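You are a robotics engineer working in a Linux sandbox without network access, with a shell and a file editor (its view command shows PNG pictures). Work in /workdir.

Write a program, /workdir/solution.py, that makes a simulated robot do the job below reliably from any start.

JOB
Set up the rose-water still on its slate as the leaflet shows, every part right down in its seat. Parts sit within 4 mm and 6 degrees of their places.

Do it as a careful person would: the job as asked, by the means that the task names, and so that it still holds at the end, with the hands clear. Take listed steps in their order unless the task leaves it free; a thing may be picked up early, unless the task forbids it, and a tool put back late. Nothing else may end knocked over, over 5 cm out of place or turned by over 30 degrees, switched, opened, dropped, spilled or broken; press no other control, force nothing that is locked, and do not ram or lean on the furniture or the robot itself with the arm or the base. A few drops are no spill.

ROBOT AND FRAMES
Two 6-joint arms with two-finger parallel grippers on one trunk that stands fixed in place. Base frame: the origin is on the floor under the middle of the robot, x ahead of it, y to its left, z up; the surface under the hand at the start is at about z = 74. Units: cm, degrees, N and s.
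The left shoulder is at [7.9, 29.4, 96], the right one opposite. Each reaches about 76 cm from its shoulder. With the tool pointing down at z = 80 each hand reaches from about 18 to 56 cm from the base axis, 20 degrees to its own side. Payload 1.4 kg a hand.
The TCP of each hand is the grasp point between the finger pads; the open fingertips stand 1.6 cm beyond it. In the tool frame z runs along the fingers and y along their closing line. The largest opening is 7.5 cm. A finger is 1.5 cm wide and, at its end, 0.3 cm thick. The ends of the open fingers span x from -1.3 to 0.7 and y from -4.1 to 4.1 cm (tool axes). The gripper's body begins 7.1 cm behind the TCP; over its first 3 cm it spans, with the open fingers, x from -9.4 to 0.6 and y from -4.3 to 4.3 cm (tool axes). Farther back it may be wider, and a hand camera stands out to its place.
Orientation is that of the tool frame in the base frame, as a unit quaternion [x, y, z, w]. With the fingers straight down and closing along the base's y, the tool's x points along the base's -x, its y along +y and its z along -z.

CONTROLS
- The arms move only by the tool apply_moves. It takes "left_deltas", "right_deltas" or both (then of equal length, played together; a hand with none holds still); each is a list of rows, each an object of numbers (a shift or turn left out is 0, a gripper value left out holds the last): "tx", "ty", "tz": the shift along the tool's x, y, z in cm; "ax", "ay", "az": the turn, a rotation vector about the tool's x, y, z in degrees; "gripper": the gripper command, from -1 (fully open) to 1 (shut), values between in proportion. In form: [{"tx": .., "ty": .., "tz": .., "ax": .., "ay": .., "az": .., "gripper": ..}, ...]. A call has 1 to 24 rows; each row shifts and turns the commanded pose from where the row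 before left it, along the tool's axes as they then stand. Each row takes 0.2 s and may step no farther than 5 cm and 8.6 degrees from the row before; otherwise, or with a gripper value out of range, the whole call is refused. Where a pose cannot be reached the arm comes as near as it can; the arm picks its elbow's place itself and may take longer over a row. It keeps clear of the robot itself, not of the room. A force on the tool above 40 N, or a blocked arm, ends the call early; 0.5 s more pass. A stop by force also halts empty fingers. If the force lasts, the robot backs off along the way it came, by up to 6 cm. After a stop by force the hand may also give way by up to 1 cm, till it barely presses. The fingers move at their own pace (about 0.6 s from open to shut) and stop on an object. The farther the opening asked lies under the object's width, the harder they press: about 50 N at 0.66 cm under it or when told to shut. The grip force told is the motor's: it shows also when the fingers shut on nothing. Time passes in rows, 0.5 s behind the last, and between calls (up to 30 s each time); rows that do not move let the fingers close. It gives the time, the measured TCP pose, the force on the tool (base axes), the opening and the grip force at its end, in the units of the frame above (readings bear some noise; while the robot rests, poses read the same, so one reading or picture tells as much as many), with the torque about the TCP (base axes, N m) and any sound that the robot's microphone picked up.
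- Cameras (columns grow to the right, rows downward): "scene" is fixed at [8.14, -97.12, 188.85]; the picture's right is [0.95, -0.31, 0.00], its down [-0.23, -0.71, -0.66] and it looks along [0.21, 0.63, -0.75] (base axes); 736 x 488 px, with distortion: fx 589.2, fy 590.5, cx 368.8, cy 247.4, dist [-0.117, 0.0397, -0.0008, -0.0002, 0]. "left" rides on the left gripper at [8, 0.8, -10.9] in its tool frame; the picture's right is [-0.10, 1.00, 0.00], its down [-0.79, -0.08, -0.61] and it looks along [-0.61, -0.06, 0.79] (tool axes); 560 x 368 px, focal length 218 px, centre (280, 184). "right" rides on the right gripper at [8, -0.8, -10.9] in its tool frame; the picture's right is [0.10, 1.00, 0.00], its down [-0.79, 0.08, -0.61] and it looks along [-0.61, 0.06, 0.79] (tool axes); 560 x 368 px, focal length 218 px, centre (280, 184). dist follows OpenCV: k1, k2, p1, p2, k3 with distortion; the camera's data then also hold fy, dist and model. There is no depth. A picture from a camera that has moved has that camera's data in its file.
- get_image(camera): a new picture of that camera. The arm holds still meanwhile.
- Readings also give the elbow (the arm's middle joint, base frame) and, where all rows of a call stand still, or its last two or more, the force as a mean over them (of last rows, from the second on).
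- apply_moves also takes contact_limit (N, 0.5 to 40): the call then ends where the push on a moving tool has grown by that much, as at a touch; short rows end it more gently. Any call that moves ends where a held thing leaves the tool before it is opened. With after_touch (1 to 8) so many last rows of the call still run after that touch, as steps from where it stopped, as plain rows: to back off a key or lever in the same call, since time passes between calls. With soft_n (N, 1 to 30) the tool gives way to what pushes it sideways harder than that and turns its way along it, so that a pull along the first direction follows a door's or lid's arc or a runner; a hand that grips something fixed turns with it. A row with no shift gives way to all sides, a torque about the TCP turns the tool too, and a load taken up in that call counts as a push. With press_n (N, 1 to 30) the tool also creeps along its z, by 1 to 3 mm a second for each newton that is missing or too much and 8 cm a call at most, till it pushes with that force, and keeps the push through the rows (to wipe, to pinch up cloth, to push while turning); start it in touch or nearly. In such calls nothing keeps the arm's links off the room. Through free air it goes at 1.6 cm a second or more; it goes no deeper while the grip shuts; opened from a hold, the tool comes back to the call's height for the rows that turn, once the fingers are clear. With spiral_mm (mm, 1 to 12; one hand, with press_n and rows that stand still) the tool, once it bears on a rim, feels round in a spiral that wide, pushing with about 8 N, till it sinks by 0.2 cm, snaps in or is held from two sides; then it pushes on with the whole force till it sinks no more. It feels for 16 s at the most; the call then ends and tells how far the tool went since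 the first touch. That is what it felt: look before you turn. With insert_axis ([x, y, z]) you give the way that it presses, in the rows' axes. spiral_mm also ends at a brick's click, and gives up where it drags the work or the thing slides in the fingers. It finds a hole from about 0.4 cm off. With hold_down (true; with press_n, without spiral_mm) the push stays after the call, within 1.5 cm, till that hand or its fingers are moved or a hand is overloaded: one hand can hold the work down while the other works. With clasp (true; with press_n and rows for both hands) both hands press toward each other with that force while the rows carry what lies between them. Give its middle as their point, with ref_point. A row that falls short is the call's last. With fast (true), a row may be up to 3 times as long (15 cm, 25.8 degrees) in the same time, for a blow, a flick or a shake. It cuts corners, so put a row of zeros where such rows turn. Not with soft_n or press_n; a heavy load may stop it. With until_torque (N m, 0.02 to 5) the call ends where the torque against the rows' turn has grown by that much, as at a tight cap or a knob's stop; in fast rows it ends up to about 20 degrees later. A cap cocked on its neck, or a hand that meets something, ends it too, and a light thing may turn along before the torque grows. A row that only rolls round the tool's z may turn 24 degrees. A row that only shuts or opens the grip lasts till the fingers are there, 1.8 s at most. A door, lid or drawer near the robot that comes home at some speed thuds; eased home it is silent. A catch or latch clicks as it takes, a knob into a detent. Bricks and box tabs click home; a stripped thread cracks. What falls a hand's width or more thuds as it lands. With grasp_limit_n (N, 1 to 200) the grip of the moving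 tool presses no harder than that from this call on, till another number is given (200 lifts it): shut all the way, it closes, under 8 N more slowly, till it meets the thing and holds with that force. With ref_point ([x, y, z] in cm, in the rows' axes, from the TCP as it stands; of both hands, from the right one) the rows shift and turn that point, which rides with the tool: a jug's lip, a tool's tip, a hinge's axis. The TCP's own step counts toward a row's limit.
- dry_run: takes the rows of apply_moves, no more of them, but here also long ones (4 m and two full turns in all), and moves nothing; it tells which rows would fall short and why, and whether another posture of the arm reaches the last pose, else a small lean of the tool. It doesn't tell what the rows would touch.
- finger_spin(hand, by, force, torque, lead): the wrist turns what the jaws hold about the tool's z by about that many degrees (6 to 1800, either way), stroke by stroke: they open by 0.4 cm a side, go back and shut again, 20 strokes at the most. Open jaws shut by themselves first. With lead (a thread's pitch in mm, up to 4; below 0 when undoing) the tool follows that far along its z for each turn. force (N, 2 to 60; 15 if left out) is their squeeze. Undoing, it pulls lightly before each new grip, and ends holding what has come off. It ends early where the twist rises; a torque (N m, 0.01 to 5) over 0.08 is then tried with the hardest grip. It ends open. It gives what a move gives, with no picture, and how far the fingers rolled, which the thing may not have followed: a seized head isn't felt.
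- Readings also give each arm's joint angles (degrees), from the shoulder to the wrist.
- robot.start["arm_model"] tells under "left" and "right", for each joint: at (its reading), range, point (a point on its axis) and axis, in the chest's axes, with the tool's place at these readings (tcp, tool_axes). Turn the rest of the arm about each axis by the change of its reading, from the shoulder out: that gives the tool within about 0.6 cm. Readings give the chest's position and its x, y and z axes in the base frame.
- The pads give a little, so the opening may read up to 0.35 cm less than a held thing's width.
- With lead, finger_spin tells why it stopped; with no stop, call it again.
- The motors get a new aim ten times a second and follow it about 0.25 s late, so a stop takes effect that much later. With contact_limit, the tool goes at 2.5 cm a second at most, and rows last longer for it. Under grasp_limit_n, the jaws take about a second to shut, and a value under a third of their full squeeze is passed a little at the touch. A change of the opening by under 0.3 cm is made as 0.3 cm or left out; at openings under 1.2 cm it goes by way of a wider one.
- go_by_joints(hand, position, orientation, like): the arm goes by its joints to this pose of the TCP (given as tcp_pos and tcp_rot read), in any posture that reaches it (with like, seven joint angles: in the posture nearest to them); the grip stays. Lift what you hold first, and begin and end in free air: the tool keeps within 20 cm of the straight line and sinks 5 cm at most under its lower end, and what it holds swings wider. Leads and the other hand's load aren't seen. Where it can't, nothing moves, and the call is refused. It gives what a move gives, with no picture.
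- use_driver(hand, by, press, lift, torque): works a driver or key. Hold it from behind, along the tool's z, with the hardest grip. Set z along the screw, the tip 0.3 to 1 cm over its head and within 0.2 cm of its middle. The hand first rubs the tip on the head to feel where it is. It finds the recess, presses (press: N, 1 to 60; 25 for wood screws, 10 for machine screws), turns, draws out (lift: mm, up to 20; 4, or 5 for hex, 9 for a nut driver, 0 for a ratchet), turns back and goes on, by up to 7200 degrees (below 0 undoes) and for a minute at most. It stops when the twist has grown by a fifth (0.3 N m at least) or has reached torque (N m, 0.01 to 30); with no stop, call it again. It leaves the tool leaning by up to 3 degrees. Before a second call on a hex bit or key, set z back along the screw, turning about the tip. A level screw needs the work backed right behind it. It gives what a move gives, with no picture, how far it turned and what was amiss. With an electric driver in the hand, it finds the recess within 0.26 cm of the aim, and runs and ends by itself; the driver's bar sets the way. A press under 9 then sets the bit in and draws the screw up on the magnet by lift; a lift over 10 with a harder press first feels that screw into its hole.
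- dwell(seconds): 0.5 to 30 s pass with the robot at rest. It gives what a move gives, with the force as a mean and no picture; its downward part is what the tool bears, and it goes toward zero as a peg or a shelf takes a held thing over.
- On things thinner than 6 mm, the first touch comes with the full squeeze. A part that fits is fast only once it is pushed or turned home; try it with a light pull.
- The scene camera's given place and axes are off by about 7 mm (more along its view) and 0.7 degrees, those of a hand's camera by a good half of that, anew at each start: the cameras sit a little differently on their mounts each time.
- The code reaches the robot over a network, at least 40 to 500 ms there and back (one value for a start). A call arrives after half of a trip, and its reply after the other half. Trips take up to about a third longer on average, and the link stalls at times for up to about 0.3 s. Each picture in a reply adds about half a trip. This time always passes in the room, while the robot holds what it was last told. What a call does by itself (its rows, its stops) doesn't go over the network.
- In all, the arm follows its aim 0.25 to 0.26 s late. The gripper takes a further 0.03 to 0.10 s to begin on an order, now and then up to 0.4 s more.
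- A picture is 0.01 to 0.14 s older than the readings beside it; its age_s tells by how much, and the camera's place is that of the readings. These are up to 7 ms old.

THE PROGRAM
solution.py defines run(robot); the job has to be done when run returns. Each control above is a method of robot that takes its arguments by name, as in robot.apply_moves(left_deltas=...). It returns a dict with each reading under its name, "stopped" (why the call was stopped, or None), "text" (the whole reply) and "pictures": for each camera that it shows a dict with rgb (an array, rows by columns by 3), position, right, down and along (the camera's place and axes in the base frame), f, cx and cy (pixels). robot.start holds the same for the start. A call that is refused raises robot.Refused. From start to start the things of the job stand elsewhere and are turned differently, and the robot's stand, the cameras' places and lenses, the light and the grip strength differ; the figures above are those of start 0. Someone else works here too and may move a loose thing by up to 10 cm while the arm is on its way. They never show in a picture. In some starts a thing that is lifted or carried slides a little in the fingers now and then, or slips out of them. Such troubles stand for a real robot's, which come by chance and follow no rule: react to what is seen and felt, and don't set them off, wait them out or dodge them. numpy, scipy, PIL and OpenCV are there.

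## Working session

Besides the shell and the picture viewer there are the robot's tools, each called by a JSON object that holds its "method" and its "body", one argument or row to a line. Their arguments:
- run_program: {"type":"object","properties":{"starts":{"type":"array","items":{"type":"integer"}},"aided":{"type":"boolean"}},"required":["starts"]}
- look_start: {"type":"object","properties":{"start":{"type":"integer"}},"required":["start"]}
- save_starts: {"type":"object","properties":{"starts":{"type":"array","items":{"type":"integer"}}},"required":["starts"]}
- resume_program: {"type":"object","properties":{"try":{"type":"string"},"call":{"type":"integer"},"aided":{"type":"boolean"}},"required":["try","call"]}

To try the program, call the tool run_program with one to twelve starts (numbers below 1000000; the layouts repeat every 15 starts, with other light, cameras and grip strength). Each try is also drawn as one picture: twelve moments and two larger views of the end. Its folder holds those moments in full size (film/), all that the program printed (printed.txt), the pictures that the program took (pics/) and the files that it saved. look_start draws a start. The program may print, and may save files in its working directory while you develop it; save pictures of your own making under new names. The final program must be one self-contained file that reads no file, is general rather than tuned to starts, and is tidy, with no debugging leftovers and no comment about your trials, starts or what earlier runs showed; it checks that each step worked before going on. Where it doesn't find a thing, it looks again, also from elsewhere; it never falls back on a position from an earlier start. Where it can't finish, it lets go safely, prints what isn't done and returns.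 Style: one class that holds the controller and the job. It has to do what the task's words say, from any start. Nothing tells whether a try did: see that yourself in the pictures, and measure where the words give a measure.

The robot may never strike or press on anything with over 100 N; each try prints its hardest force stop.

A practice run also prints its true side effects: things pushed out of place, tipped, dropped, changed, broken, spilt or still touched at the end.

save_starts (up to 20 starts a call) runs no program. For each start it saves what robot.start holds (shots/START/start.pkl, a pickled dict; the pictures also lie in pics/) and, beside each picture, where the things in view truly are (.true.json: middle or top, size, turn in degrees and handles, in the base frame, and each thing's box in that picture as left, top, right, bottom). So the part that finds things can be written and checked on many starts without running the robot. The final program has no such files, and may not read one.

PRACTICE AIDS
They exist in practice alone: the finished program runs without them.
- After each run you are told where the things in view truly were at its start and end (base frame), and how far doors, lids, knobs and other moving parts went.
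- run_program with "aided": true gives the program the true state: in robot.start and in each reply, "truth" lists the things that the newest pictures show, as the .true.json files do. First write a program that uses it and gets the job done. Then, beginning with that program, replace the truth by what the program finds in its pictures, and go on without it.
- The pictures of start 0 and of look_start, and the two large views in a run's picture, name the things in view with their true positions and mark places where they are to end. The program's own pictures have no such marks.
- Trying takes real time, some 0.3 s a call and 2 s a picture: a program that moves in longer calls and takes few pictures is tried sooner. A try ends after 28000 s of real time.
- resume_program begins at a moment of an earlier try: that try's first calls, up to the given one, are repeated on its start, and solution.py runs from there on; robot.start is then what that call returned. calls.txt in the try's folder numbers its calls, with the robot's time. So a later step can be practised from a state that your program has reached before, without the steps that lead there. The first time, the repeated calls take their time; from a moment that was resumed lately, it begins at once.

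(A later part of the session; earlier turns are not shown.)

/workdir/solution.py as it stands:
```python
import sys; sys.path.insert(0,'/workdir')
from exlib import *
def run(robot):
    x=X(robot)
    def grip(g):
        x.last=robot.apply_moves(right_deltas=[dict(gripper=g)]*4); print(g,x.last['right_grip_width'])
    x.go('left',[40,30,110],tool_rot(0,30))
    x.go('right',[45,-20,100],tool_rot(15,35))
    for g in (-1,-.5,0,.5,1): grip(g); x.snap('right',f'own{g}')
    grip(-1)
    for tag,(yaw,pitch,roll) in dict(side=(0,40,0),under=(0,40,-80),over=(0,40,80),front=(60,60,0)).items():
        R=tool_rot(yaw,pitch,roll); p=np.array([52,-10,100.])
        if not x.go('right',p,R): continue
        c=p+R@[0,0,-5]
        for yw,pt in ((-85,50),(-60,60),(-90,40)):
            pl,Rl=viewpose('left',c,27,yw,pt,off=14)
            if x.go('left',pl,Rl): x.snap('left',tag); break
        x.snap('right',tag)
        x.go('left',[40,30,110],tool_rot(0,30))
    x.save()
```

View /workdir/v/a.png

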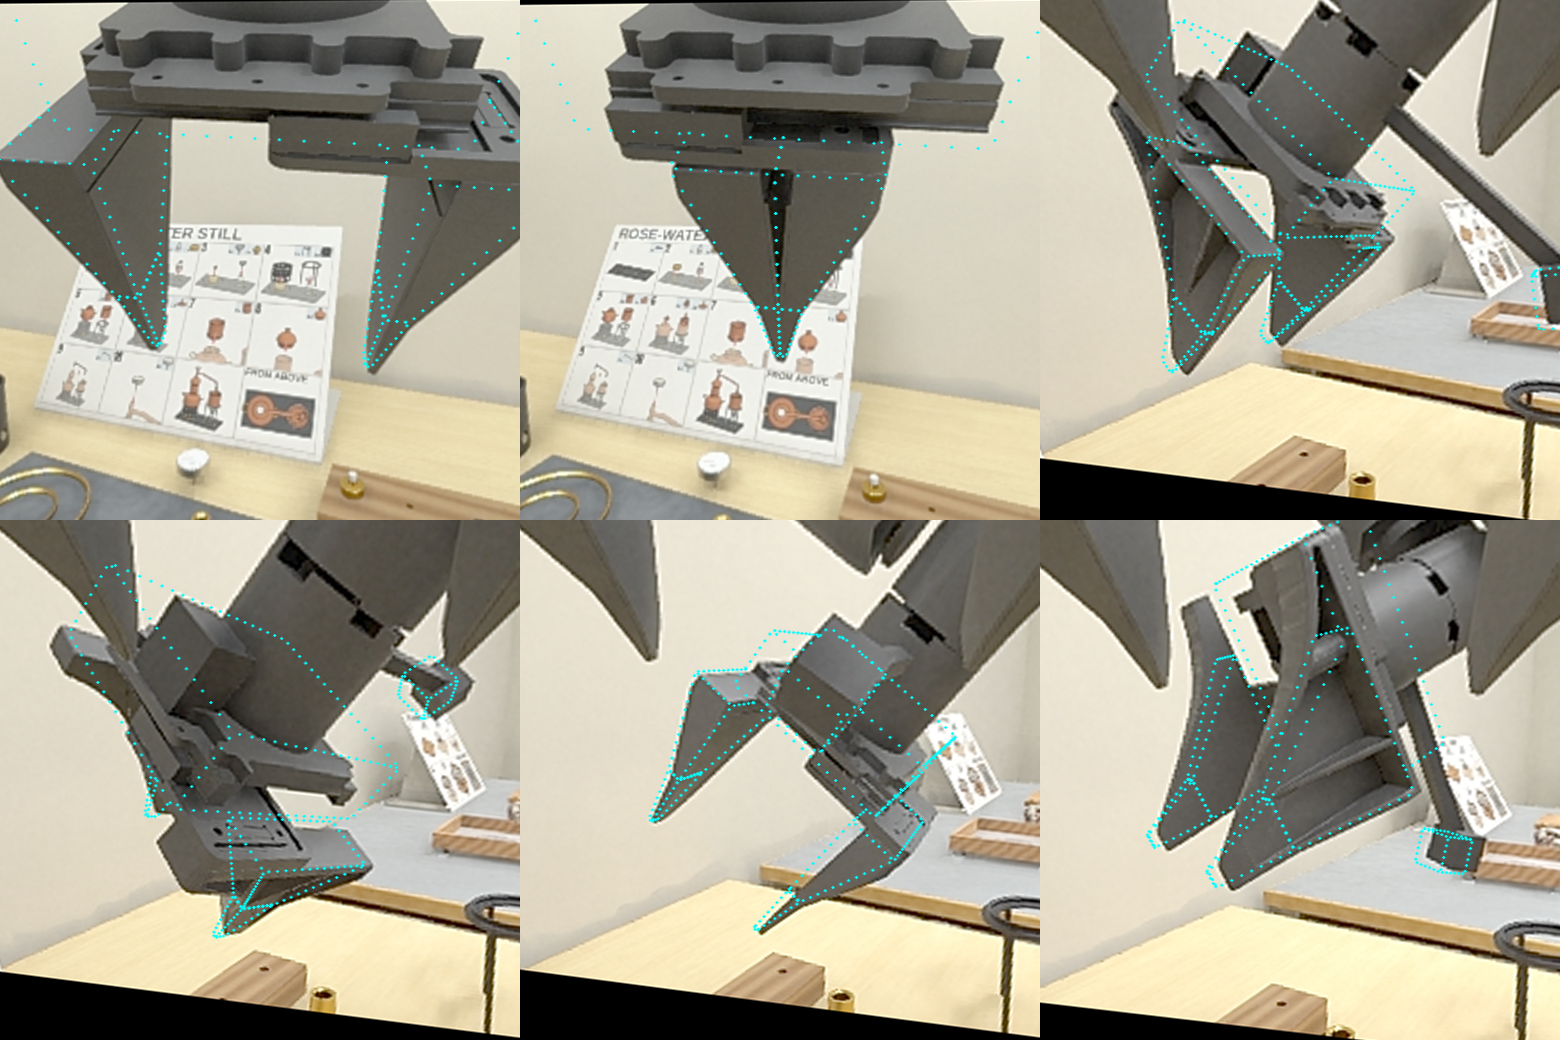

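```bash
cd /workdir && ls && cat build.py && cat src/a_geo.py
```

```text
__pycache__
ba.py
build.py
calib.py
cams005.pkl
ex1.py
exlib.py
geo.py
kin.py
models0.py
models1.py
pics
poses005.pkl
runs
shots
solution.py
src
start0
still.py
t1.out
t1.py
t2.py
t3.py
t4.py
t5.py
t6.py
t7.py
v
vw.py
import glob,sys
code=''.join(open(f).read() for f in sorted(glob.glob('/workdir/src/*.py')))
open('/workdir/still.py','w').write(code)
if 'final' in sys.argv: open('/workdir/solution.py','w').write(code)
"""Sets up the rose-water still on its slate in the order of the leaflet.

Every part has a small solid model. The hand cameras' pictures are matched against the models' edges, and one
Kalman filter keeps both the parts' poses and the arms' own errors. A planner picks grasps and paths that keep
clear of everything seen. Each part is lined up over its seat under both cameras, lowered, let go and checked.
Units are cm and degrees; twists hold cm and radians.
"""
from types import SimpleNamespace as Record

import cv2
import numpy as np
from scipy.ndimage import maximum_filter, maximum_filter1d
from scipy.spatial import ConvexHull, cKDTree
from scipy.spatial.transform import Rotation

X, Y, Z = np.eye(3)
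inv, norm = np.linalg.inv, np.linalg.norm


# ---------------------------------------------------------------------------------------------------- poses

def unit(v):
    v = np.asarray(v, float)
    return v / np.maximum(norm(v, axis=-1, keepdims=True), 1e-12)


def skew(v):
    return np.cross(np.eye(3), v)


def turn(axis, degrees):
    """The rotation about an axis, or one for each angle of an array."""
    K, a = skew(unit(axis)), np.radians(degrees)[..., None, None]
    return np.eye(3) + np.sin(a) * K + (1 - np.cos(a)) * (K @ K)


def pose(p=(0, 0, 0), R=np.eye(3)):
    p, R = np.asarray(p, float), np.asarray(R)
    T = np.zeros(np.broadcast_shapes(p.shape[:-1], R.shape[:-2]) + (4, 4))
    T[..., :3, :3], T[..., :3, 3], T[..., 3, 3] = R, p, 1
    return T


def spin(degrees):
    return pose(R=turn(Z, degrees))


def carry(T, points):
    return np.asarray(points, float) @ np.swapaxes(T[..., :3, :3], -1, -2) + T[..., None, :3, 3]


def twist(v, pivot=np.zeros(3)):
    R = Rotation.from_rotvec(v[3:]).as_matrix()
    return pose(v[:3] + pivot - R @ pivot, R)


def untwist(T):
    return np.r_[T[:3, 3], Rotation.from_matrix(T[:3, :3]).as_rotvec()]


def adjoint(T):
    R = T[:3, :3]
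    return np.block([[R, skew(T[:3, 3]) @ R], [np.zeros((3, 3)), R]])


def angle(a, b):
    return np.degrees(np.arccos(np.clip((unit(a) * unit(b)).sum(-1), -1, 1)))


def grid(*axes):
    return np.stack(np.meshgrid(*axes, indexing='ij'), -1).reshape(-1, len(axes))


def ring(count):
    a = (np.arange(count) + 0.5) * 2 * np.pi / count
    return np.c_[np.cos(a), np.sin(a), np.zeros(count)]


def spread(points, spacing):
    """Indices of a subset of the points that lie about so far apart."""
    return np.unique(np.floor(points / spacing).astype(int), axis=0, return_index=True)[1]


# --------------------------------------------------------------------------------------------------- solids

def segment_distance(points, a, b):
    d = b - a
    length2 = (d * d).sum(1)
    along = points @ d.T - (a * d).sum(1)
    t = np.clip(along / length2, 0, 1)
    square = (points ** 2).sum(1)[:, None] - 2 * points @ a.T + (a * a).sum(1) - t * (2 * along - t * length2)
    return np.sqrt(np.maximum(square.min(1), 0))


def lathe(paint, profile, at=(0, 0, 0)):
    """A turned solid; the profile lists radius, height, radius, height ... with the outer side going up."""
    a = np.reshape(np.array(profile, float), (-1, 2))
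    b, at = np.roll(a, -1, 0), np.array(at, float)
    real = (a[:, 0] > 0) | (b[:, 0] > 0)
    normal = unit((b - a)[:, ::-1] * [1, -1])
    sharp = (normal * np.roll(normal, 1, 0)).sum(1) < 0.85
    creases, hoops, skin = [], [], []
    for i in np.flatnonzero(real):
        if sharp[i] and a[i, 0] > 0:
            c = ring(int(14 + 14 * a[i, 0]))
            creases.append(np.c_[at + c * a[i, 0] + Z * a[i, 1], np.cross(Z, c)])
        j = (i + 1) % len(a)
        first = normal[i] if sharp[i] else unit(normal[i] + normal[i - 1])
        last = normal[i] if sharp[j] else unit(normal[i] + normal[j])
        count = int(norm(b[i] - a[i]) / 0.25 + 0.7)
        for k in range(count):
            t = (k + 0.5) / count
            (r, z), n = a[i] + t * (b[i] - a[i]), unit(first + t * (last - first))
            if n[0] > 0.05:
                hoops.append(np.r_[at + Z * z, Z, r, n])
            if k % 2 == 0:
                c = ring(int(5 + 11 * r))
                skin.append(np.c_[at + c * r + Z * z, c * n[0] + Z * n[1]])
    step, low = 0.025, np.array([0, a[:, 1].min() - 1.5])
    size = ((a.max(0) + 1.5 - low) / step).astype(int)
    q = low + (grid(*map(np.arange, size)) + 0.5) * step
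    slope = (b[:, 0] - a[:, 0]) / np.where(a[:, 1] == b[:, 1], 1, b[:, 1] - a[:, 1])
    crossed = ((a[:, 1] > q[:, 1:]) != (b[:, 1] > q[:, 1:])) & (q[:, :1] < a[:, 0] + (q[:, 1:] - a[:, 1]) * slope)
    table = (segment_distance(q, a[real], b[real]) * (1 - 2 * (crossed.sum(1) % 2))).reshape(size)

    def distance(points):
        r, z = np.hypot(points[:, 0] - at[0], points[:, 1] - at[1]) / step, (points[:, 2] - at[2] - low[1]) / step
        i, j = np.minimum(r, size[0] - 1), np.clip(z, 0, size[1] - 1)
        near, beyond = table[i.astype(int), j.astype(int)], np.hypot(r - i, z - j) * step
        return np.where(beyond > 0, np.sqrt(near ** 2 + beyond * (beyond + 2.9)), near)

    return Record(paint=paint, creases=creases, hoops=hoops, skin=skin, distance=distance)


def tube(paint, radius, path):
    """A round bar along a path."""
    path = np.reshape(np.array(path, float), (-1, 3))
    run = np.r_[0, np.cumsum(norm(np.diff(path, axis=0), axis=1))]
    centres = np.array([np.interp(np.arange(0.15, run[-1], 0.35), run, c) for c in path.T]).T
    axes = unit(np.gradient(centres, axis=0))
    u = unit(np.cross(axes, [0.61, 0.53, 0.59]))
    normals = [(c * u + s * np.cross(axes, u))[::2] for c, s, _ in ring(6)]
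    return Record(paint=paint, creases=[], hoops=[np.r_[c, a, radius, 1, 0] for c, a in zip(centres, axes)],
                  skin=[np.c_[centres[::2] + radius * n, n] for n in normals],
                  distance=lambda points: segment_distance(points, path[:-1], path[1:]) - radius)


def block(paint, corners):
    """The convex solid round the corners."""
    corners = np.reshape(np.array(corners, float), (-1, 3))
    hull = ConvexHull(corners)
    planes = hull.equations
    creases, skin = [], []
    for i, face in enumerate(hull.simplices):
        for k, j in enumerate(hull.neighbors[i]):
            if j > i and planes[i, :3] @ planes[j, :3] < 0.9:
                a, b = corners[np.delete(face, k)]
                count = int(norm(b - a) ** 0.75 / 0.3) + 1
                t = (np.arange(count)[:, None] + 0.5) / count
                creases.append(np.c_[a + t * (b - a), np.tile(unit(b - a), (count, 1))])
        a, b, c = corners[face]
        count = int(norm(np.cross(b - a, c - a)) ** 0.9) + 1
        w = (np.arange(1, count + 1)[:, None] * [0.7549, 0.5698] + 0.5) % 1
        w = np.where(w.sum(1, keepdims=True) > 1, 1 - w, w)
        skin.append(np.c_[a + w @ [b - a, c - a], np.tile(planes[i, :3], (count, 1))])
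    planes = np.unique(planes.round(6), axis=0)
    low, high = corners.min(0), corners.max(0)

    def distance(points):
        d = (points @ planes[:, :3].T + planes[:, 3]).max(1)
        return np.where(d > 0, np.maximum(d, norm(points - np.clip(points, low, high), axis=1)), d)

    return Record(paint=paint, creases=creases, hoops=[], skin=skin, distance=distance)


def box(paint, *spans):
    return block(paint, grid(*spans))


def solid(*pieces):
    """Joins pieces into one body with its sharp edges, smooth hoops, surface points and distance function."""
    def distance(points):
        return np.min([p.distance(points) for p in pieces], axis=0)

    def gather(field, width):
        rows = [np.vstack(getattr(p, field) + [np.zeros((0, width))]) for p in pieces]
        return np.vstack(rows), np.repeat([p.paint for p in pieces], [len(r) for r in rows])

    creases, hoops, (skin, paint) = gather('creases', 6)[0], gather('hoops', 9)[0], gather('skin', 6)
    outer = distance(skin[:, :3] + 0.05 * skin[:, 3:]) > 0
    cloud = np.vstack([creases[:, :3], skin[outer, :3]])
    low, high = cloud.min(0), cloud.max(0)
    return Record(creases=creases, hoops=hoops, skin=skin[outer], paint=paint[outer], distance=distance, cloud=cloud,
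                  low=low, high=high, centre=(low + high) / 2, radius=norm(cloud - (low + high) / 2, axis=1).max())


def outline(body, eye):
    """Points and tangents of the edges that a body could show to an eye given in the body's frame."""
    centre, axis, r, nr, nz = np.split(body.hoops, [3, 6, 7, 8], axis=1)
    height = ((eye - centre) * axis).sum(1, keepdims=True)
    out = eye - centre - height * axis
    cos = (r - nz * height / nr) / np.maximum(norm(out, axis=1, keepdims=True), 1e-6)
    rows = [body.creases]
    for side in (1, -1):
        radial = cos * unit(out) + side * np.sqrt(np.maximum(1 - cos ** 2, 0)) * np.cross(axis, unit(out))
        points = centre + r * radial
        rows.append(np.c_[points, unit(np.cross(nr * radial + nz * axis, points - eye))][abs(cos[:, 0]) < 1])
    return np.vstack(rows)


def blocked(body, eye, points, margin=0.0):
    """Whether the body, grown by the margin, stands between each point and the eye (all in the body's frame)."""
    far = norm(eye - points, axis=1)
    ray = (eye - points) / far[:, None] + 1e-9
    a, b = (body.low - margin - 0.1 - points) / ray, (body.high + margin + 0.1 - points) / ray
    t, end = np.maximum(np.minimum(a, b).max(1), 0.1), np.minimum(np.maximum(a, b).min(1), far)
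    hit = np.zeros(len(points), bool)
    live = np.flatnonzero(t < end)
    while len(live):
        d = body.distance(points[live] + t[live, None] * ray[live]) - margin
        hit[live] = d < -0.02
        t[live] += np.maximum(d, 0.08)
        live = live[~hit[live] & (t[live] < end[live])]
    return hit
```

```bash
cd /workdir && cat src/b_models.py src/c_arm.py
```

```text
# ------------------------------------------------------------------------------------------------ the things

TABLE = 74.0
SLATE, SOCKETS, STEPPED, DRILLED, LEAFLET = 'slate base', (90, 210, 330), 'stepped rest', 'drilled rest', 'leaflet'
BURNER, BOTTLE, WICK, CONE = 'spirit burner', 'receiving bottle', 'wick holder', 'steel drip cone'
STOVE, TRIPOD, BOILER, POT = 'black stove ring', 'black tripod', 'copper boiler', 'cooler pot'
SIEVE, COIL, COLUMN, HELMET = 'petal sieve', 'cooling coil', 'petal column', 'copper helmet'
PIPE, DIAL = 'vapour pipe', 'dial thermometer'


def make_bodies():
    """The solid of each thing, standing upright on its origin."""
    turns = np.linspace(0, 4, 57)
    helix = np.c_[3.35 * np.cos(2 * np.pi * turns), 3.35 * np.sin(2 * np.pi * turns), 3.7 + 1.025 * turns]
    feet = [turn(Z, a) @ X * 4.7 for a in SOCKETS]
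    return {
        SLATE: solid(
            box('slate', (-14.95, 14.95), (-7.45, 7.45), (0, 1.6)),
            *[lathe('brass', [r, 1.6, r + 0.3, 1.6, r + 0.3, 2.1, r, 2.1], x * X)
              for r, x in ((5.55, -7.5), (2.8, -7.5), (2.0, 8.5))],
            *[lathe('brass', [.42, 1.6, .8, 1.6, .8, 2.6, .66, 2.6, .42, 2.33], f + 8.5 * X) for f in feet]),
        LEAFLET: solid(block('white', [(x, y + d, z) for x in (-20.5, 20.5) for y, z in ((0, 0), (13.6, 24.6))
                                       for d in (0, 0.3)])),
        STOVE: solid(lathe('black', [5.15, 0, 5.38, 0, 5.38, 7.75, 5.5, 7.75, 5.5, 8, 5.15, 8])),
        TRIPOD: solid(
            lathe('black', [3.4, 10.8, 5.2, 10.8, 5.2, 11.3, 4.6, 11.3, 4.6, 11.8, 4.3, 11.8, 4.3, 11.3, 3.4, 11.3]),
            *[lathe('black', [0, 0, .32, 0, .32, 10.8, 0, 10.8], f) for f in feet]),
        BOILER: solid(
            lathe('copper', [0, 0, 4.95, 0, 4.95, .8, 5.8, .85, 5.95, 1.3, 6.05, 2.8, 5.85, 4.5, 5.5, 5.55, 5.1, 6,
                             4.4, 6.45, 2.95, 7.1, 2.95, 8.8, 2.7, 8.8, 2.7, 7, 2.25, 7, 2.25, 6.7, 0, 6.7]),
            *[tube('brass', .22, [s * 5.6, -1.4, 4.75, s * 8.05, -1.4, 5.8, s * 8.05, 1.4, 5.8, s * 5.6, 1.4, 4.75])
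              for s in (1, -1)]),
        POT: solid(lathe('copper', [.52, 0, 4.12, 0, 4.12, 7.4, 4.2, 7.4, 4.2, 7.6, 3.95, 7.6, 3.95, .3, 1.12, .3,
                                    1.12, 1, .68, 1, .52, .8])),
        DRILLED: solid(box('wood', (-12.25, 12.25), (-3.5, 3.5), (0, 3.4))),
        STEPPED: solid(box('wood', (-10.2, 10.2), (-2.4, 2.4), (0, 1.8)),
                       box('wood', (-10.2, -5.8), (-2.4, 2.4), (0, 6.8))),
        PIPE: solid(
            lathe('copper', [0, 5, .5, 5, .5, 6.2, .65, 6.2, .65, 10.1, .38, 10.1, .3, 9.9, .3, 8, 0, 8], -8 * X),
            lathe('brass', [0, 6.2, .95, 6.2, .95, 6.55, 0, 6.55], -8 * X),
            tube('copper', .57, [-7.4, 0, 7.66, -4, 0, 8, 6.6, 0, 5.4, 7.6, 0, 4.7, 8, 0, 3.55, 8, 0, 1.75]),
            lathe('brass', [0, 1.2, .95, 1.2, .95, 1.55, 0, 1.55], 8 * X),
            lathe('copper', [0, 0, .5, 0, .5, 1.2, 0, 1.2], 8 * X)),
        HELMET: solid(lathe('copper', [0, 0, 2.6, 0, 2.6, .8, 3.05, .8, 3.05, 1, 2.85, 1, 3.4, 1.8, 3.6, 2.3, 3.6, 2.75,
                                       3.4, 3.3, 2.85, 4.1, 2, 4.7, .95, 5.2, .95, 6.8, .77, 6.8, .62, 6.6, .62, 5.2,
                                       0, 5.2])),
        COLUMN: solid(lathe('copper', [2.35, 0, 2.6, 0, 2.6, .8, 3.05, .8, 3.05, 1, 2.87, 1, 2.87, 5.6, 2.97, 5.6,
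                                       2.97, 5.8, 2.68, 5.8, 2.68, 1, 2.35, 1])),
        COIL: solid(
            lathe('copper', [0, 0, .43, 0, .43, 2.6, 0, 2.6]),
            lathe('brass', [0, 2.6, 1, 2.6, 1, 3.2, 0, 3.2]),
            tube('copper', .35, np.vstack([[0.6, 0, 3.05], helix, [0.6, 0, 8.95]])),
            lathe('brass', [0, 8.9, .65, 8.9, .95, 9.4, .95, 11.8, .78, 11.8, .63, 11.6, .63, 10, 0, 10])),
        BURNER: solid(lathe('brass', [0, 0, 2.7, 0, 2.7, 2.1, 2.55, 2.3, 1.2, 2.6, 1.2, 3.2, .9, 3.2, .78, 3.05,
                                      .78, 2, 0, 2])),
        SIEVE: solid(lathe('copper', [0, 0, 2.6, 0, 2.6, .25, 0, .25]),
                     lathe('brass', [0, .25, .35, .25, .35, 1.55, .6, 1.55, .6, 2.7, .52, 2.8, 0, 2.8])),
        BOTTLE: solid(lathe('glass', [0, 0, 1.88, 0, 1.88, 4.25, .92, 5.4, .92, 6.6, .65, 6.6, .65, 4.5, 0, 4.5])),
        DIAL: solid(lathe('steel', [0, 0, .2, 0, .2, 2.1, 1.75, 2.1, 1.75, 3.05, 0, 3.05]),
                    lathe('white', [0, 3, 1.62, 3, 1.62, 3.1, 0, 3.1])),
        CONE: solid(lathe('steel', [0, 0, .45, 0, .45, 1.8, 1, 1.8, 1, 2, 2, 3, 2, 3.8, 1.88, 3.8, 1.88, 3.1,
                                    .27, 1.9, 0, 1.9])),
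        WICK: solid(lathe('brass', [0, 0, .65, 0, .65, 1, 1.1, 1, 1.1, 1.85, .4, 1.85, .4, 2.3, 0, 2.3]),
                    lathe('white', [0, 2.3, .33, 2.3, .33, 2.9, 0, 2.9])),
    }


def make_finger(side):
    """One finger in the tool's frame, with its pad at y = 0."""
    tip = [(x, y, z) for x, y, z in ((.3, 0, 1.6), (-.4, 0, 1.6), (.3, .2, 1.6), (-.4, .2, 1.6),
                                     (.6, 0, -1.5), (-1.6, 0, -1.5), (.6, .75, -1.5), (-1.6, .75, -1.5))]
    root = tip[4:] + [(x, y, -6.3) for x in (.7, -6) for y in (0, 2.4)]
    return solid(*[block('black', np.array(c) * [1, side, 1]) for c in (tip, root)])


# --------------------------------------------------------------------------------------------------- the arms

UPPER_ARM, FOREARM, FOREARM_BEND, WRIST = 26.4, 25.224, 13.76, 7.4
HAND = np.array([4.41, 0, 16.63])
DOWN = np.diag([-1.0, 1, -1])


def forward(arm, q):
    """The tool's pose at joint angles q, and a point on each joint's axis and its direction."""
    q = np.moveaxis(np.asarray(q, float), -1, 0)
    plane = turn(Z, -arm.side * q[0])
    lower = plane @ turn(Y, q[1] + q[2] + q[3] - 180)
    R = lower @ turn(X, arm.side * (q[4] - 90)) @ turn(Z, arm.side * q[5]) @ DOWN
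    shoulder = arm.root + 2 * plane[..., 0]
    elbow = shoulder + UPPER_ARM * (plane @ turn(Y, q[1]))[..., 2]
    wrist = elbow + FOREARM * (plane @ turn(Y, q[1] + q[2] - FOREARM_BEND))[..., 2]
    hand = wrist - WRIST * lower[..., 2]
    points = [arm.root + 0 * hand, shoulder, elbow, wrist, hand, hand]
    axes = [-arm.side * plane[..., 2], *[plane[..., 1]] * 3, arm.side * lower[..., 0], -arm.side * R[..., 2]]
    return pose(hand + R @ HAND, R), np.stack(points, -2), np.stack(axes, -2)


def backward(arm, T):
    """The joint angles for tool poses; nan where they are out of reach."""
    R = T[..., :3, :3]
    hand = T[..., :3, 3] - R @ HAND - arm.root
    heading = np.degrees(np.arctan2(hand[..., 1], hand[..., 0]))
    M = turn(Z, -heading) @ R @ DOWN
    pitch = np.arctan2(M[..., 0, 2], M[..., 2, 2]) + np.pi
    out = np.hypot(hand[..., 0], hand[..., 1]) - 2 - WRIST * np.sin(pitch)
    up = hand[..., 2] - WRIST * np.cos(pitch)
    cos = (out ** 2 + up ** 2 - UPPER_ARM ** 2 - FOREARM ** 2) / (2 * UPPER_ARM * FOREARM)
    bend = np.arccos(np.where(abs(cos) <= 1, cos, np.nan))
    lean = np.degrees(np.arctan2(out, up) - np.arctan2(FOREARM * np.sin(bend), UPPER_ARM + FOREARM * cos))
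    elbow = np.degrees(bend) + FOREARM_BEND
    return np.stack([-arm.side * heading, lean, elbow, np.degrees(pitch) - lean - elbow,
                     90 - arm.side * np.degrees(np.arcsin(np.clip(M[..., 1, 2], -1, 1))),
                     arm.side * np.degrees(np.arctan2(M[..., 1, 0], M[..., 1, 1]))], -1)


def burden(arm, q):
    """Roughly the torque of the arm's own weight on each joint, in N m."""
    T, points, axes = forward(arm, q)
    masses = [(points[..., j:j + 2, :].mean(-2), kg, j) for j, kg in ((1, 1.4), (2, 0.9), (3, 0.45))]
    masses.append((points[..., 4, :] + 6 * T[..., :3, 2], 1.0, 4))
    return sum((axes * np.cross(at[..., None, :] - points, -0.0981 * kg * Z)).sum(-1) * (np.arange(6) <= last)
               for at, kg, last in masses)


def tool_turn(heading, pitch, roll=0.0):
    """The tool leaning by pitch from straight down toward a heading, with its camera below."""
    return turn(Z, heading) @ turn(Y, -np.asarray(pitch)) @ DOWN @ turn(Z, roll)
```

```bash
cd /workdir && cat geo.py calib.py
```

```text
from types import SimpleNamespace as Record
import cv2
import numpy as np
from scipy.ndimage import maximum_filter1d
from scipy.spatial import ConvexHull
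from scipy.spatial.transform import Rotation

X, Y, Z = np.eye(3)


def unit(v):
    v = np.asarray(v, float)
    return v / np.maximum(np.linalg.norm(v, axis=-1, keepdims=True), 1e-12)


def turn(axis, degrees):
    return Rotation.from_rotvec(np.multiply.outer(np.radians(degrees), unit(axis))).as_matrix()


def pose(p=(0, 0, 0), R=np.eye(3)):
    p, R = np.asarray(p, float), np.asarray(R)
    T = np.zeros(np.broadcast_shapes(p.shape[:-1], R.shape[:-2]) + (4, 4))
    T[..., :3, :3], T[..., :3, 3], T[..., 3, 3] = R, p, 1
    return T


inv = np.linalg.inv


def carry(T, points):
    return np.asarray(points, float) @ np.swapaxes(T[..., :3, :3], -1, -2) + T[..., None, :3, 3]


def twist(v):
    return pose(v[:3], Rotation.from_rotvec(v[3:]).as_matrix())


def untwist(T):
    return np.r_[T[:3, 3], Rotation.from_matrix(T[:3, :3]).as_rotvec()]


def ring(count):
    a = (np.arange(count) + 0.5) * 2 * np.pi / count
    return np.c_[np.cos(a), np.sin(a), np.zeros(count)]


def segment_distance(points, a, b):
    d = b - a
    length2 = (d * d).sum(1)
    along = points @ d.T - (a * d).sum(1)
    t = np.clip(along / length2, 0, 1)
    square = (points ** 2).sum(1)[:, None] - 2 * points @ a.T + (a * a).sum(1) - t * (2 * along - t * length2)
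    return np.sqrt(np.maximum(square.min(1), 0))


def lathe(paint, profile, at=(0, 0, 0)):
    """A turned solid; profile is its (radius, height) outline, the outer side going up."""
    a = np.reshape(np.array(profile, float), (-1, 2))
    b = np.roll(a, -1, 0)
    at = np.array(at, float)
    real = (a[:, 0] > 0) | (b[:, 0] > 0)
    normal = unit((b - a)[:, ::-1] * [1, -1])
    sharp = (normal * np.roll(normal, 1, 0)).sum(1) < 0.88
    creases, hoops, skin = [], [], []
    for i in np.flatnonzero(real):
        j = (i + 1) % len(a)
        if sharp[i] and a[i, 0] > 0:
            c = ring(int(14 + 14 * a[i, 0]))
            creases.append(np.c_[at + c * a[i, 0] + Z * a[i, 1], np.cross(Z, c)])
        first = normal[i] if sharp[i] else unit(normal[i] + normal[i - 1])
        last = normal[i] if sharp[j] else unit(normal[i] + normal[j])
        length = np.linalg.norm(b[i] - a[i])
        for spacing, fine in ((0.25, True), (0.6, False)):
            count = int(length / spacing + 0.7)
            for t in (np.arange(count) + 0.5) / max(count, 1):
                (r, z), n = a[i] + t * (b[i] - a[i]), unit(first + t * (last - first))
                if fine and n[0] > 0.05:
                    hoops.append(np.r_[at + Z * z, Z, r, n])
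                elif not fine:
                    c = ring(int(5 + 9 * r))
                    skin.append(np.c_[at + c * r + Z * z, c * n[0] + Z * n[1]])

    def distance(points):
        q = points - at
        q = np.c_[np.hypot(q[:, 0], q[:, 1]) + 1e-9, q[:, 2]]
        rise = np.where(a[:, 1] == b[:, 1], 1, b[:, 1] - a[:, 1])
        crossing = ((a[:, 1] > q[:, 1:]) != (b[:, 1] > q[:, 1:])) & \
            (q[:, :1] < a[:, 0] + (q[:, 1:] - a[:, 1]) * ((b[:, 0] - a[:, 0]) / rise))
        return segment_distance(q, a[real], b[real]) * (1 - 2 * (crossing.sum(1) % 2))

    return Record(paint=paint, creases=creases, hoops=hoops, skin=skin, distance=distance)


def tube(paint, radius, path):
    """A round bar along a path."""
    path = np.reshape(np.array(path, float), (-1, 3))
    run = np.r_[0, np.cumsum(np.linalg.norm(np.diff(path, axis=0), axis=1))]
    centres = np.array([np.interp(np.arange(0.15, run[-1], 0.35), run, c) for c in path.T]).T
    axes = unit(np.gradient(centres, axis=0))
    u = unit(np.cross(axes, [0.61, 0.53, 0.59]))
    normals = [(c * u + s * np.cross(axes, u))[::2] for c, s, _ in ring(6)]
    return Record(paint=paint, creases=[], hoops=[np.r_[c, a, radius, 1, 0] for c, a in zip(centres, axes)],
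                  skin=[np.c_[centres[::2] + radius * n, n] for n in normals],
                  distance=lambda points: segment_distance(points, path[:-1], path[1:]) - radius)


def block(paint, corners):
    """The convex solid round the corners."""
    corners = np.reshape(np.array(corners, float), (-1, 3))
    hull = ConvexHull(corners)
    planes = hull.equations
    creases, skin = [], []
    for i, face in enumerate(hull.simplices):
        for k, j in enumerate(hull.neighbors[i]):
            if j > i and planes[i, :3] @ planes[j, :3] < 0.98:
                a, b = corners[np.delete(face, k)]
                count = int(np.linalg.norm(b - a) ** 0.75 / 0.4) + 1
                t = (np.arange(count)[:, None] + 0.5) / count
                creases.append(np.c_[a + t * (b - a), np.tile(unit(b - a), (count, 1))])
        a, b, c = corners[face]
        count = int(np.linalg.norm(np.cross(b - a, c - a)) ** 0.7) + 1
        w = (np.arange(1, count + 1)[:, None] * [0.7549, 0.5698] + 0.5) % 1
        w = np.where(w.sum(1, keepdims=True) > 1, 1 - w, w)
        skin.append(np.c_[a + w @ [b - a, c - a], np.tile(planes[i, :3], (count, 1))])
    planes = np.unique(planes.round(6), axis=0)

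    def distance(points):
        d = np.sort(points @ planes[:, :3].T + planes[:, 3], axis=1)
        return d[:, -1]

    return Record(paint=paint, creases=creases, hoops=[], skin=skin, distance=distance)


def box(paint, low, high):
    return block(paint, [(x, y, z) for x in (low[0], high[0]) for y in (low[1], high[1]) for z in (low[2], high[2])])


def shape(*pieces):
    """Joins pieces into one body: its sharp edges, smooth hoops, surface points and distance function."""
    def distance(points):
        return np.min([p.distance(points) for p in pieces], axis=0)

    def gather(field, width):
        rows = [np.vstack(getattr(p, field) + [np.zeros((0, width))]) for p in pieces]
        return np.vstack(rows), np.repeat([p.paint for p in pieces], [len(r) for r in rows])

    (creases, _), (hoops, _), (skin, paint) = gather('creases', 6), gather('hoops', 9), gather('skin', 6)
    outer = distance(skin[:, :3] + 0.03 * skin[:, 3:]) > 0
    cloud = np.vstack([skin[:, :3], creases[:, :3]])
    centre = (cloud.min(0) + cloud.max(0)) / 2
    return Record(creases=creases, hoops=hoops, skin=skin[outer], paint=paint[outer], distance=distance,
                  cloud=cloud, centre=centre, radius=np.linalg.norm(cloud - centre, axis=1).max() + 0.1)


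def outline(body, eye):
    """Points and tangents of the edges that a body shows to an eye in its own frame."""
    centre, axis, r, nr, nz = np.split(body.hoops, [3, 6, 7, 8], axis=1)
    height = ((eye - centre) * axis).sum(1, keepdims=True)
    out = eye - centre - height * axis
    cos = (r - nz * height / nr) / np.maximum(np.linalg.norm(out, axis=1, keepdims=True), 1e-6)
    rows = [body.creases]
    for side in (1, -1):
        radial = cos * unit(out) + side * np.sqrt(np.maximum(1 - cos ** 2, 0)) * np.cross(axis, unit(out))
        points = centre + r * radial
        rows.append(np.c_[points, unit(np.cross(nr * radial + nz * axis, points - eye))][abs(cos[:, 0]) < 1])
    return np.vstack(rows)


def blocked(body, eye, points, start, margin=0.0):
    """Whether the body stands between each point and the eye (all in its frame)."""
    far = np.linalg.norm(eye - points, axis=1)
    ray = (eye - points) / far[:, None]
    mid = ((body.centre - points) * ray).sum(1)
    half = np.sqrt(np.maximum((body.radius + margin) ** 2 - ((body.centre - points) ** 2).sum(1) + mid ** 2, 0))
    t, end = np.maximum(mid - half, start), np.minimum(mid + half, far)
    hit = np.zeros(len(points), bool)
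    live = np.flatnonzero(t < end)
    while len(live):
        d = body.distance(points[live] + t[live, None] * ray[live]) - margin
        hit[live] = d < -0.012
        t[live] += np.maximum(d, 0.07)
        live = live[~hit[live] & (t[live] < end[live])]
    return hit


def camera_of(picture):
    T = pose(picture['position'], Rotation.from_matrix(
        np.array([picture['right'], picture['down'], picture['along']], float).T).as_matrix())
    lens = Record(f=np.array([picture['f'], picture.get('fy', picture['f'])]),
                  middle=np.array([picture['cx'], picture['cy']]) - 0.5, dist=np.array(picture.get('dist', np.zeros(5))))
    return T, lens


def project(lens, points):
    return points[..., :2] / np.maximum(points[..., 2:], 1e-3) * lens.f + lens.middle


def sample(image, pixels):
    flat = pixels.reshape(-1, 2).astype(np.float32)
    count = len(flat)
    flat = np.resize(flat, (count // 4096 + 1, 4096, 2)) if count else np.zeros((1, 4096, 2), np.float32)
    values = cv2.remap(image, flat, None, cv2.INTER_CUBIC, borderMode=cv2.BORDER_REPLICATE)
    return values.reshape(-1, *image.shape[2:])[:count].reshape(pixels.shape[:-1] + image.shape[2:])


def tones(rgb):
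    """Brightness and two colour differences, scaled so that their edges compare."""
    r, g, b = np.moveaxis(cv2.GaussianBlur(rgb.astype(np.float32), (0, 0), 0.5), 2, 0)
    return np.dstack([0.3 * r + 0.55 * g + 0.15 * b, 1.2 * (r - g), 0.9 * (g - b)])


def edge_peaks(image, pixels, normals, reach, keep=6):
    """For each pixel the offsets along its normal at which the picture has an edge, and their weights."""
    t = np.arange(-reach - 1, reach + 1.1, 0.5)
    tangents = normals[:, ::-1] * [1, -1]
    lines = pixels[:, None] + t[:, None] * normals[:, None]
    left, mid, right = (sample(image, lines + s * tangents[:, None]) for s in (-0.8, 0, 0.8))
    profile = (left + mid + right) / 3
    slope = np.linalg.norm(profile[:, 2:] - profile[:, :-2], axis=2)
    across = np.linalg.norm(right - left, axis=2)[:, 1:-1] / 1.6
    before, here, after = slope[:, :-2], slope[:, 1:-1], slope[:, 2:]
    floor = 2.5 + 0.04 * profile[:, 2:-2, 0]
    halo = here < 0.4 * maximum_filter1d(here, 11, axis=1)
    weight = ((here > before) & (here >= after) & ~halo) * here ** 2 / (here ** 2 + floor ** 2 + (2.5 * across[:, 1:-1]) ** 2) \
        * (here / (here + 4 * floor)) ** 0.5
    offset = t[2:-2] + 0.25 * np.clip((after - before) / np.maximum(2 * here - before - after, 1e-6), -1, 1)
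    best = np.argsort(-weight, axis=1)[:, :max(keep, int(reach))]
    return np.take_along_axis(offset, best, 1), np.take_along_axis(weight, best, 1)


def edge_maps(image):
    """How clearly each pixel lies on an edge of each of eight directions, at three blurs."""
    gx, gy = cv2.Sobel(image, -1, 1, 0) / 8, cv2.Sobel(image, -1, 0, 1) / 8
    xx, xy, yy = (gx * gx).sum(2), (gx * gy).sum(2), (gy * gy).sum(2)
    floor = (3 + 0.05 * image[..., 0]) ** 2
    maps = []
    for a in np.arange(8) * np.pi / 8:
        along = xx * np.cos(a) ** 2 + xy * np.sin(2 * a) + yy * np.sin(a) ** 2
        maps.append((along / (along + floor + 6 * (xx + yy - along))).astype(np.float32))
    return {blur: np.array([cv2.GaussianBlur(m, (0, 0), blur) - cv2.GaussianBlur(m, (0, 0), 3 * blur + 2) for m in maps])
            for blur in (3.5, 2, 1)}
from geo import *
from scipy.spatial import cKDTree
import pickle,json,vw,kin
np.set_printoptions(precision=3,suppress=True,linewidth=200)
def truth_pose(o):
    return pose([*o['centre'][:2],o['foot_top_z'][0]],turn(Z,o['yaw']))
def visible(objs,Tc,lens,size,mask=None,only=None):
    out=[]
    for n,(b,T) in objs.items():
        if only and n not in only: continue
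        e=outline(b,(inv(T)@Tc)[:3,3]); Pw=carry(T,e[:,:3]); Pc=carry(inv(Tc),Pw); uv=project(lens,Pc)
        k=(Pc[:,2]>3)&(uv>3).all(1)&(uv<np.array(size)-4).all(1)
        if mask is not None: k[k]&=~mask[uv[k,1].astype(int),uv[k,0].astype(int)]
        idx=np.flatnonzero(k)
        for m,(b2,T2) in objs.items():
            if len(idx): idx=idx[~blocked(b2,(inv(T2)@Tc)[:3,3],carry(inv(T2),Pw[idx]),.1)]
        if len(idx): out.append((n,e[idx],idx))
    return out
def gmask(hand):
    m=np.zeros((368,560),np.uint8)
    P=np.array([[228,146],[238,160],[238,290],[285,280],[285,250],[345,248],[334,160],[338,140],[352,146],[425,220],[472,262],[425,345],[400,368],[180,368],[120,262],[128,248],[165,218]])
    if hand=='right': P=np.array([[224,145],[234,155],[232,262],[338,285],[331,160],[335,145],[347,150],[405,220],[440,255],[400,345],[385,368],[165,368],[105,258],[150,220]])
    cv2.fillPoly(m,[P],1); return cv2.dilate(m,np.ones((7,7)))>0
def measure(img,objs,Tc,lens,mask,reach,only=None):
    V=visible(objs,Tc,lens,img.shape[1::-1],mask,only)
    P=np.vstack([carry(objs[n][1],e[:,:3]) for n,e,_ in V]); Tg=np.vstack([e[:,3:]@objs[n][1][:3,:3].T for n,e,_ in V])
    who=np.concatenate([[n]*len(e) for n,e,_ in V])
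    uv=project(lens,carry(inv(Tc),P)); t=unit(project(lens,carry(inv(Tc),P+.01*Tg))-uv); nrm=t[:,::-1]*[1,-1]
    off,w=edge_peaks(img,uv,nrm,reach)
    crowd=1/cKDTree(uv).query_ball_point(uv,2.5,return_length=True)
    return Record(P=P,uv=uv,n=nrm,off=off,w=w,who=who,V=V,crowd=crowd)
def assoc(m,d,sig):
    g=m.w*np.exp(-.5*((m.off-d[:,None])/sig)**2); s=g.sum(1)
    return (g*m.off).sum(1)/np.maximum(s,1e-9)-d, m.crowd*s/(s+.15), s
def fitcam(img,objs,Tc,lens,mask,coarse=True,only=None,sched=((4,(1.5,1.5,1,1,.8,.8,.7,.7)),)):
    T0=Tc
    if coarse:
        maps=edge_maps(img); rng=np.random.default_rng(0); sd=np.array([.7]*3+[.05]*3)*coarse; x=np.zeros((1,6)); 
        m=measure(img,objs,Tc,lens,mask,1,only); kb=np.round(np.arctan2(m.n[:,1],m.n[:,0])/np.pi*8).astype(int)%8
        sel=rng.random(len(kb))<m.crowd*500/m.crowd.sum(); Pc=carry(inv(Tc),m.P[sel]); kb=kb[sel]
        for i,(blur,N) in enumerate(((3.5,4000),(3.5,2000),(3.5,1500),(2,1500),(2,1500),(2,1000),(1,1000),(1,1000))):
            x=rng.normal(size=(N,6))*sd if i==0 else np.vstack([x,x[rng.integers(len(x),size=N)]+rng.normal(size=(N,6))@np.linalg.cholesky(np.cov(x.T)+np.diag(sd**2)*1e-4).T*.6])
            uv=project(lens,(Pc-x[:,None,:3])@Rotation.from_rotvec(x[:,3:]).as_matrix()).round().astype(int)
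            sc=maps[blur][kb,np.clip(uv[...,1],0,img.shape[0]-1),np.clip(uv[...,0],0,img.shape[1]-1)].mean(1)
            x=x[np.argsort(-sc)[:40]]
        Tc=Tc@twist(x[:5].mean(0))
    for reach,sigs in sched:
        m=measure(img,objs,Tc,lens,mask,reach,only)
        for sig in sigs:
            Pc=carry(inv(Tc),m.P); d=((project(lens,Pc)-m.uv)*m.n).sum(1)
            r,w,s=assoc(m,d,sig)
            g=np.c_[m.n*lens.f,-(m.n*lens.f*Pc[:,:2]).sum(1)/Pc[:,2]]/Pc[:,2:]
            J=-np.c_[g,np.cross(Pc,g)]
            W=np.diag(1/np.array([1.5]*3+[.08]*3)**2)
            H=J.T@(J*w[:,None])/4+W
            Tc=Tc@twist(np.linalg.solve(H,J.T@(w*r)/4-W@untwist(inv(T0)@Tc)))
    return Tc,m,s,inv(H)
def overlay(pic,Tc,objs,target,span,n=500,only=None,mask=None):
    c=dict(pic); c.update(position=Tc[:3,3],right=Tc[:3,0],down=Tc[:3,1],along=Tc[:3,2],cx=pic['cx']-.5,cy=pic['cy']-.5)
    im,c2=vw.virt(c,target,span,n); _,lens=camera_of(pic)
    for nme,e,_ in visible(objs,Tc,lens,pic['rgb'].shape[1::-1],mask,only):
        for u in kin.proj(c2,carry(objs[nme][1],e[:,:3])):
            if abs(u).max()<3000: cv2.circle(im,(int(u[0]*16),int(u[1]*16)),14,(255,255,0),-1,cv2.LINE_AA,4)
    return im
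def world(s,M):
    T={}
    for c in ('scene','left','right'):
        for o in json.load(open(f'shots/{s}/pics/000_{c}.true.json'))['things']: T[o['name']]=o
    if s==0: T['drilled rest']=dict(centre=[66.5,-30.25,75.7],yaw=-90,foot_top_z=[74],size=[24.5,7,3.4])
    return {n:(M[n](),truth_pose(o)) for n,o in T.items()},T
```

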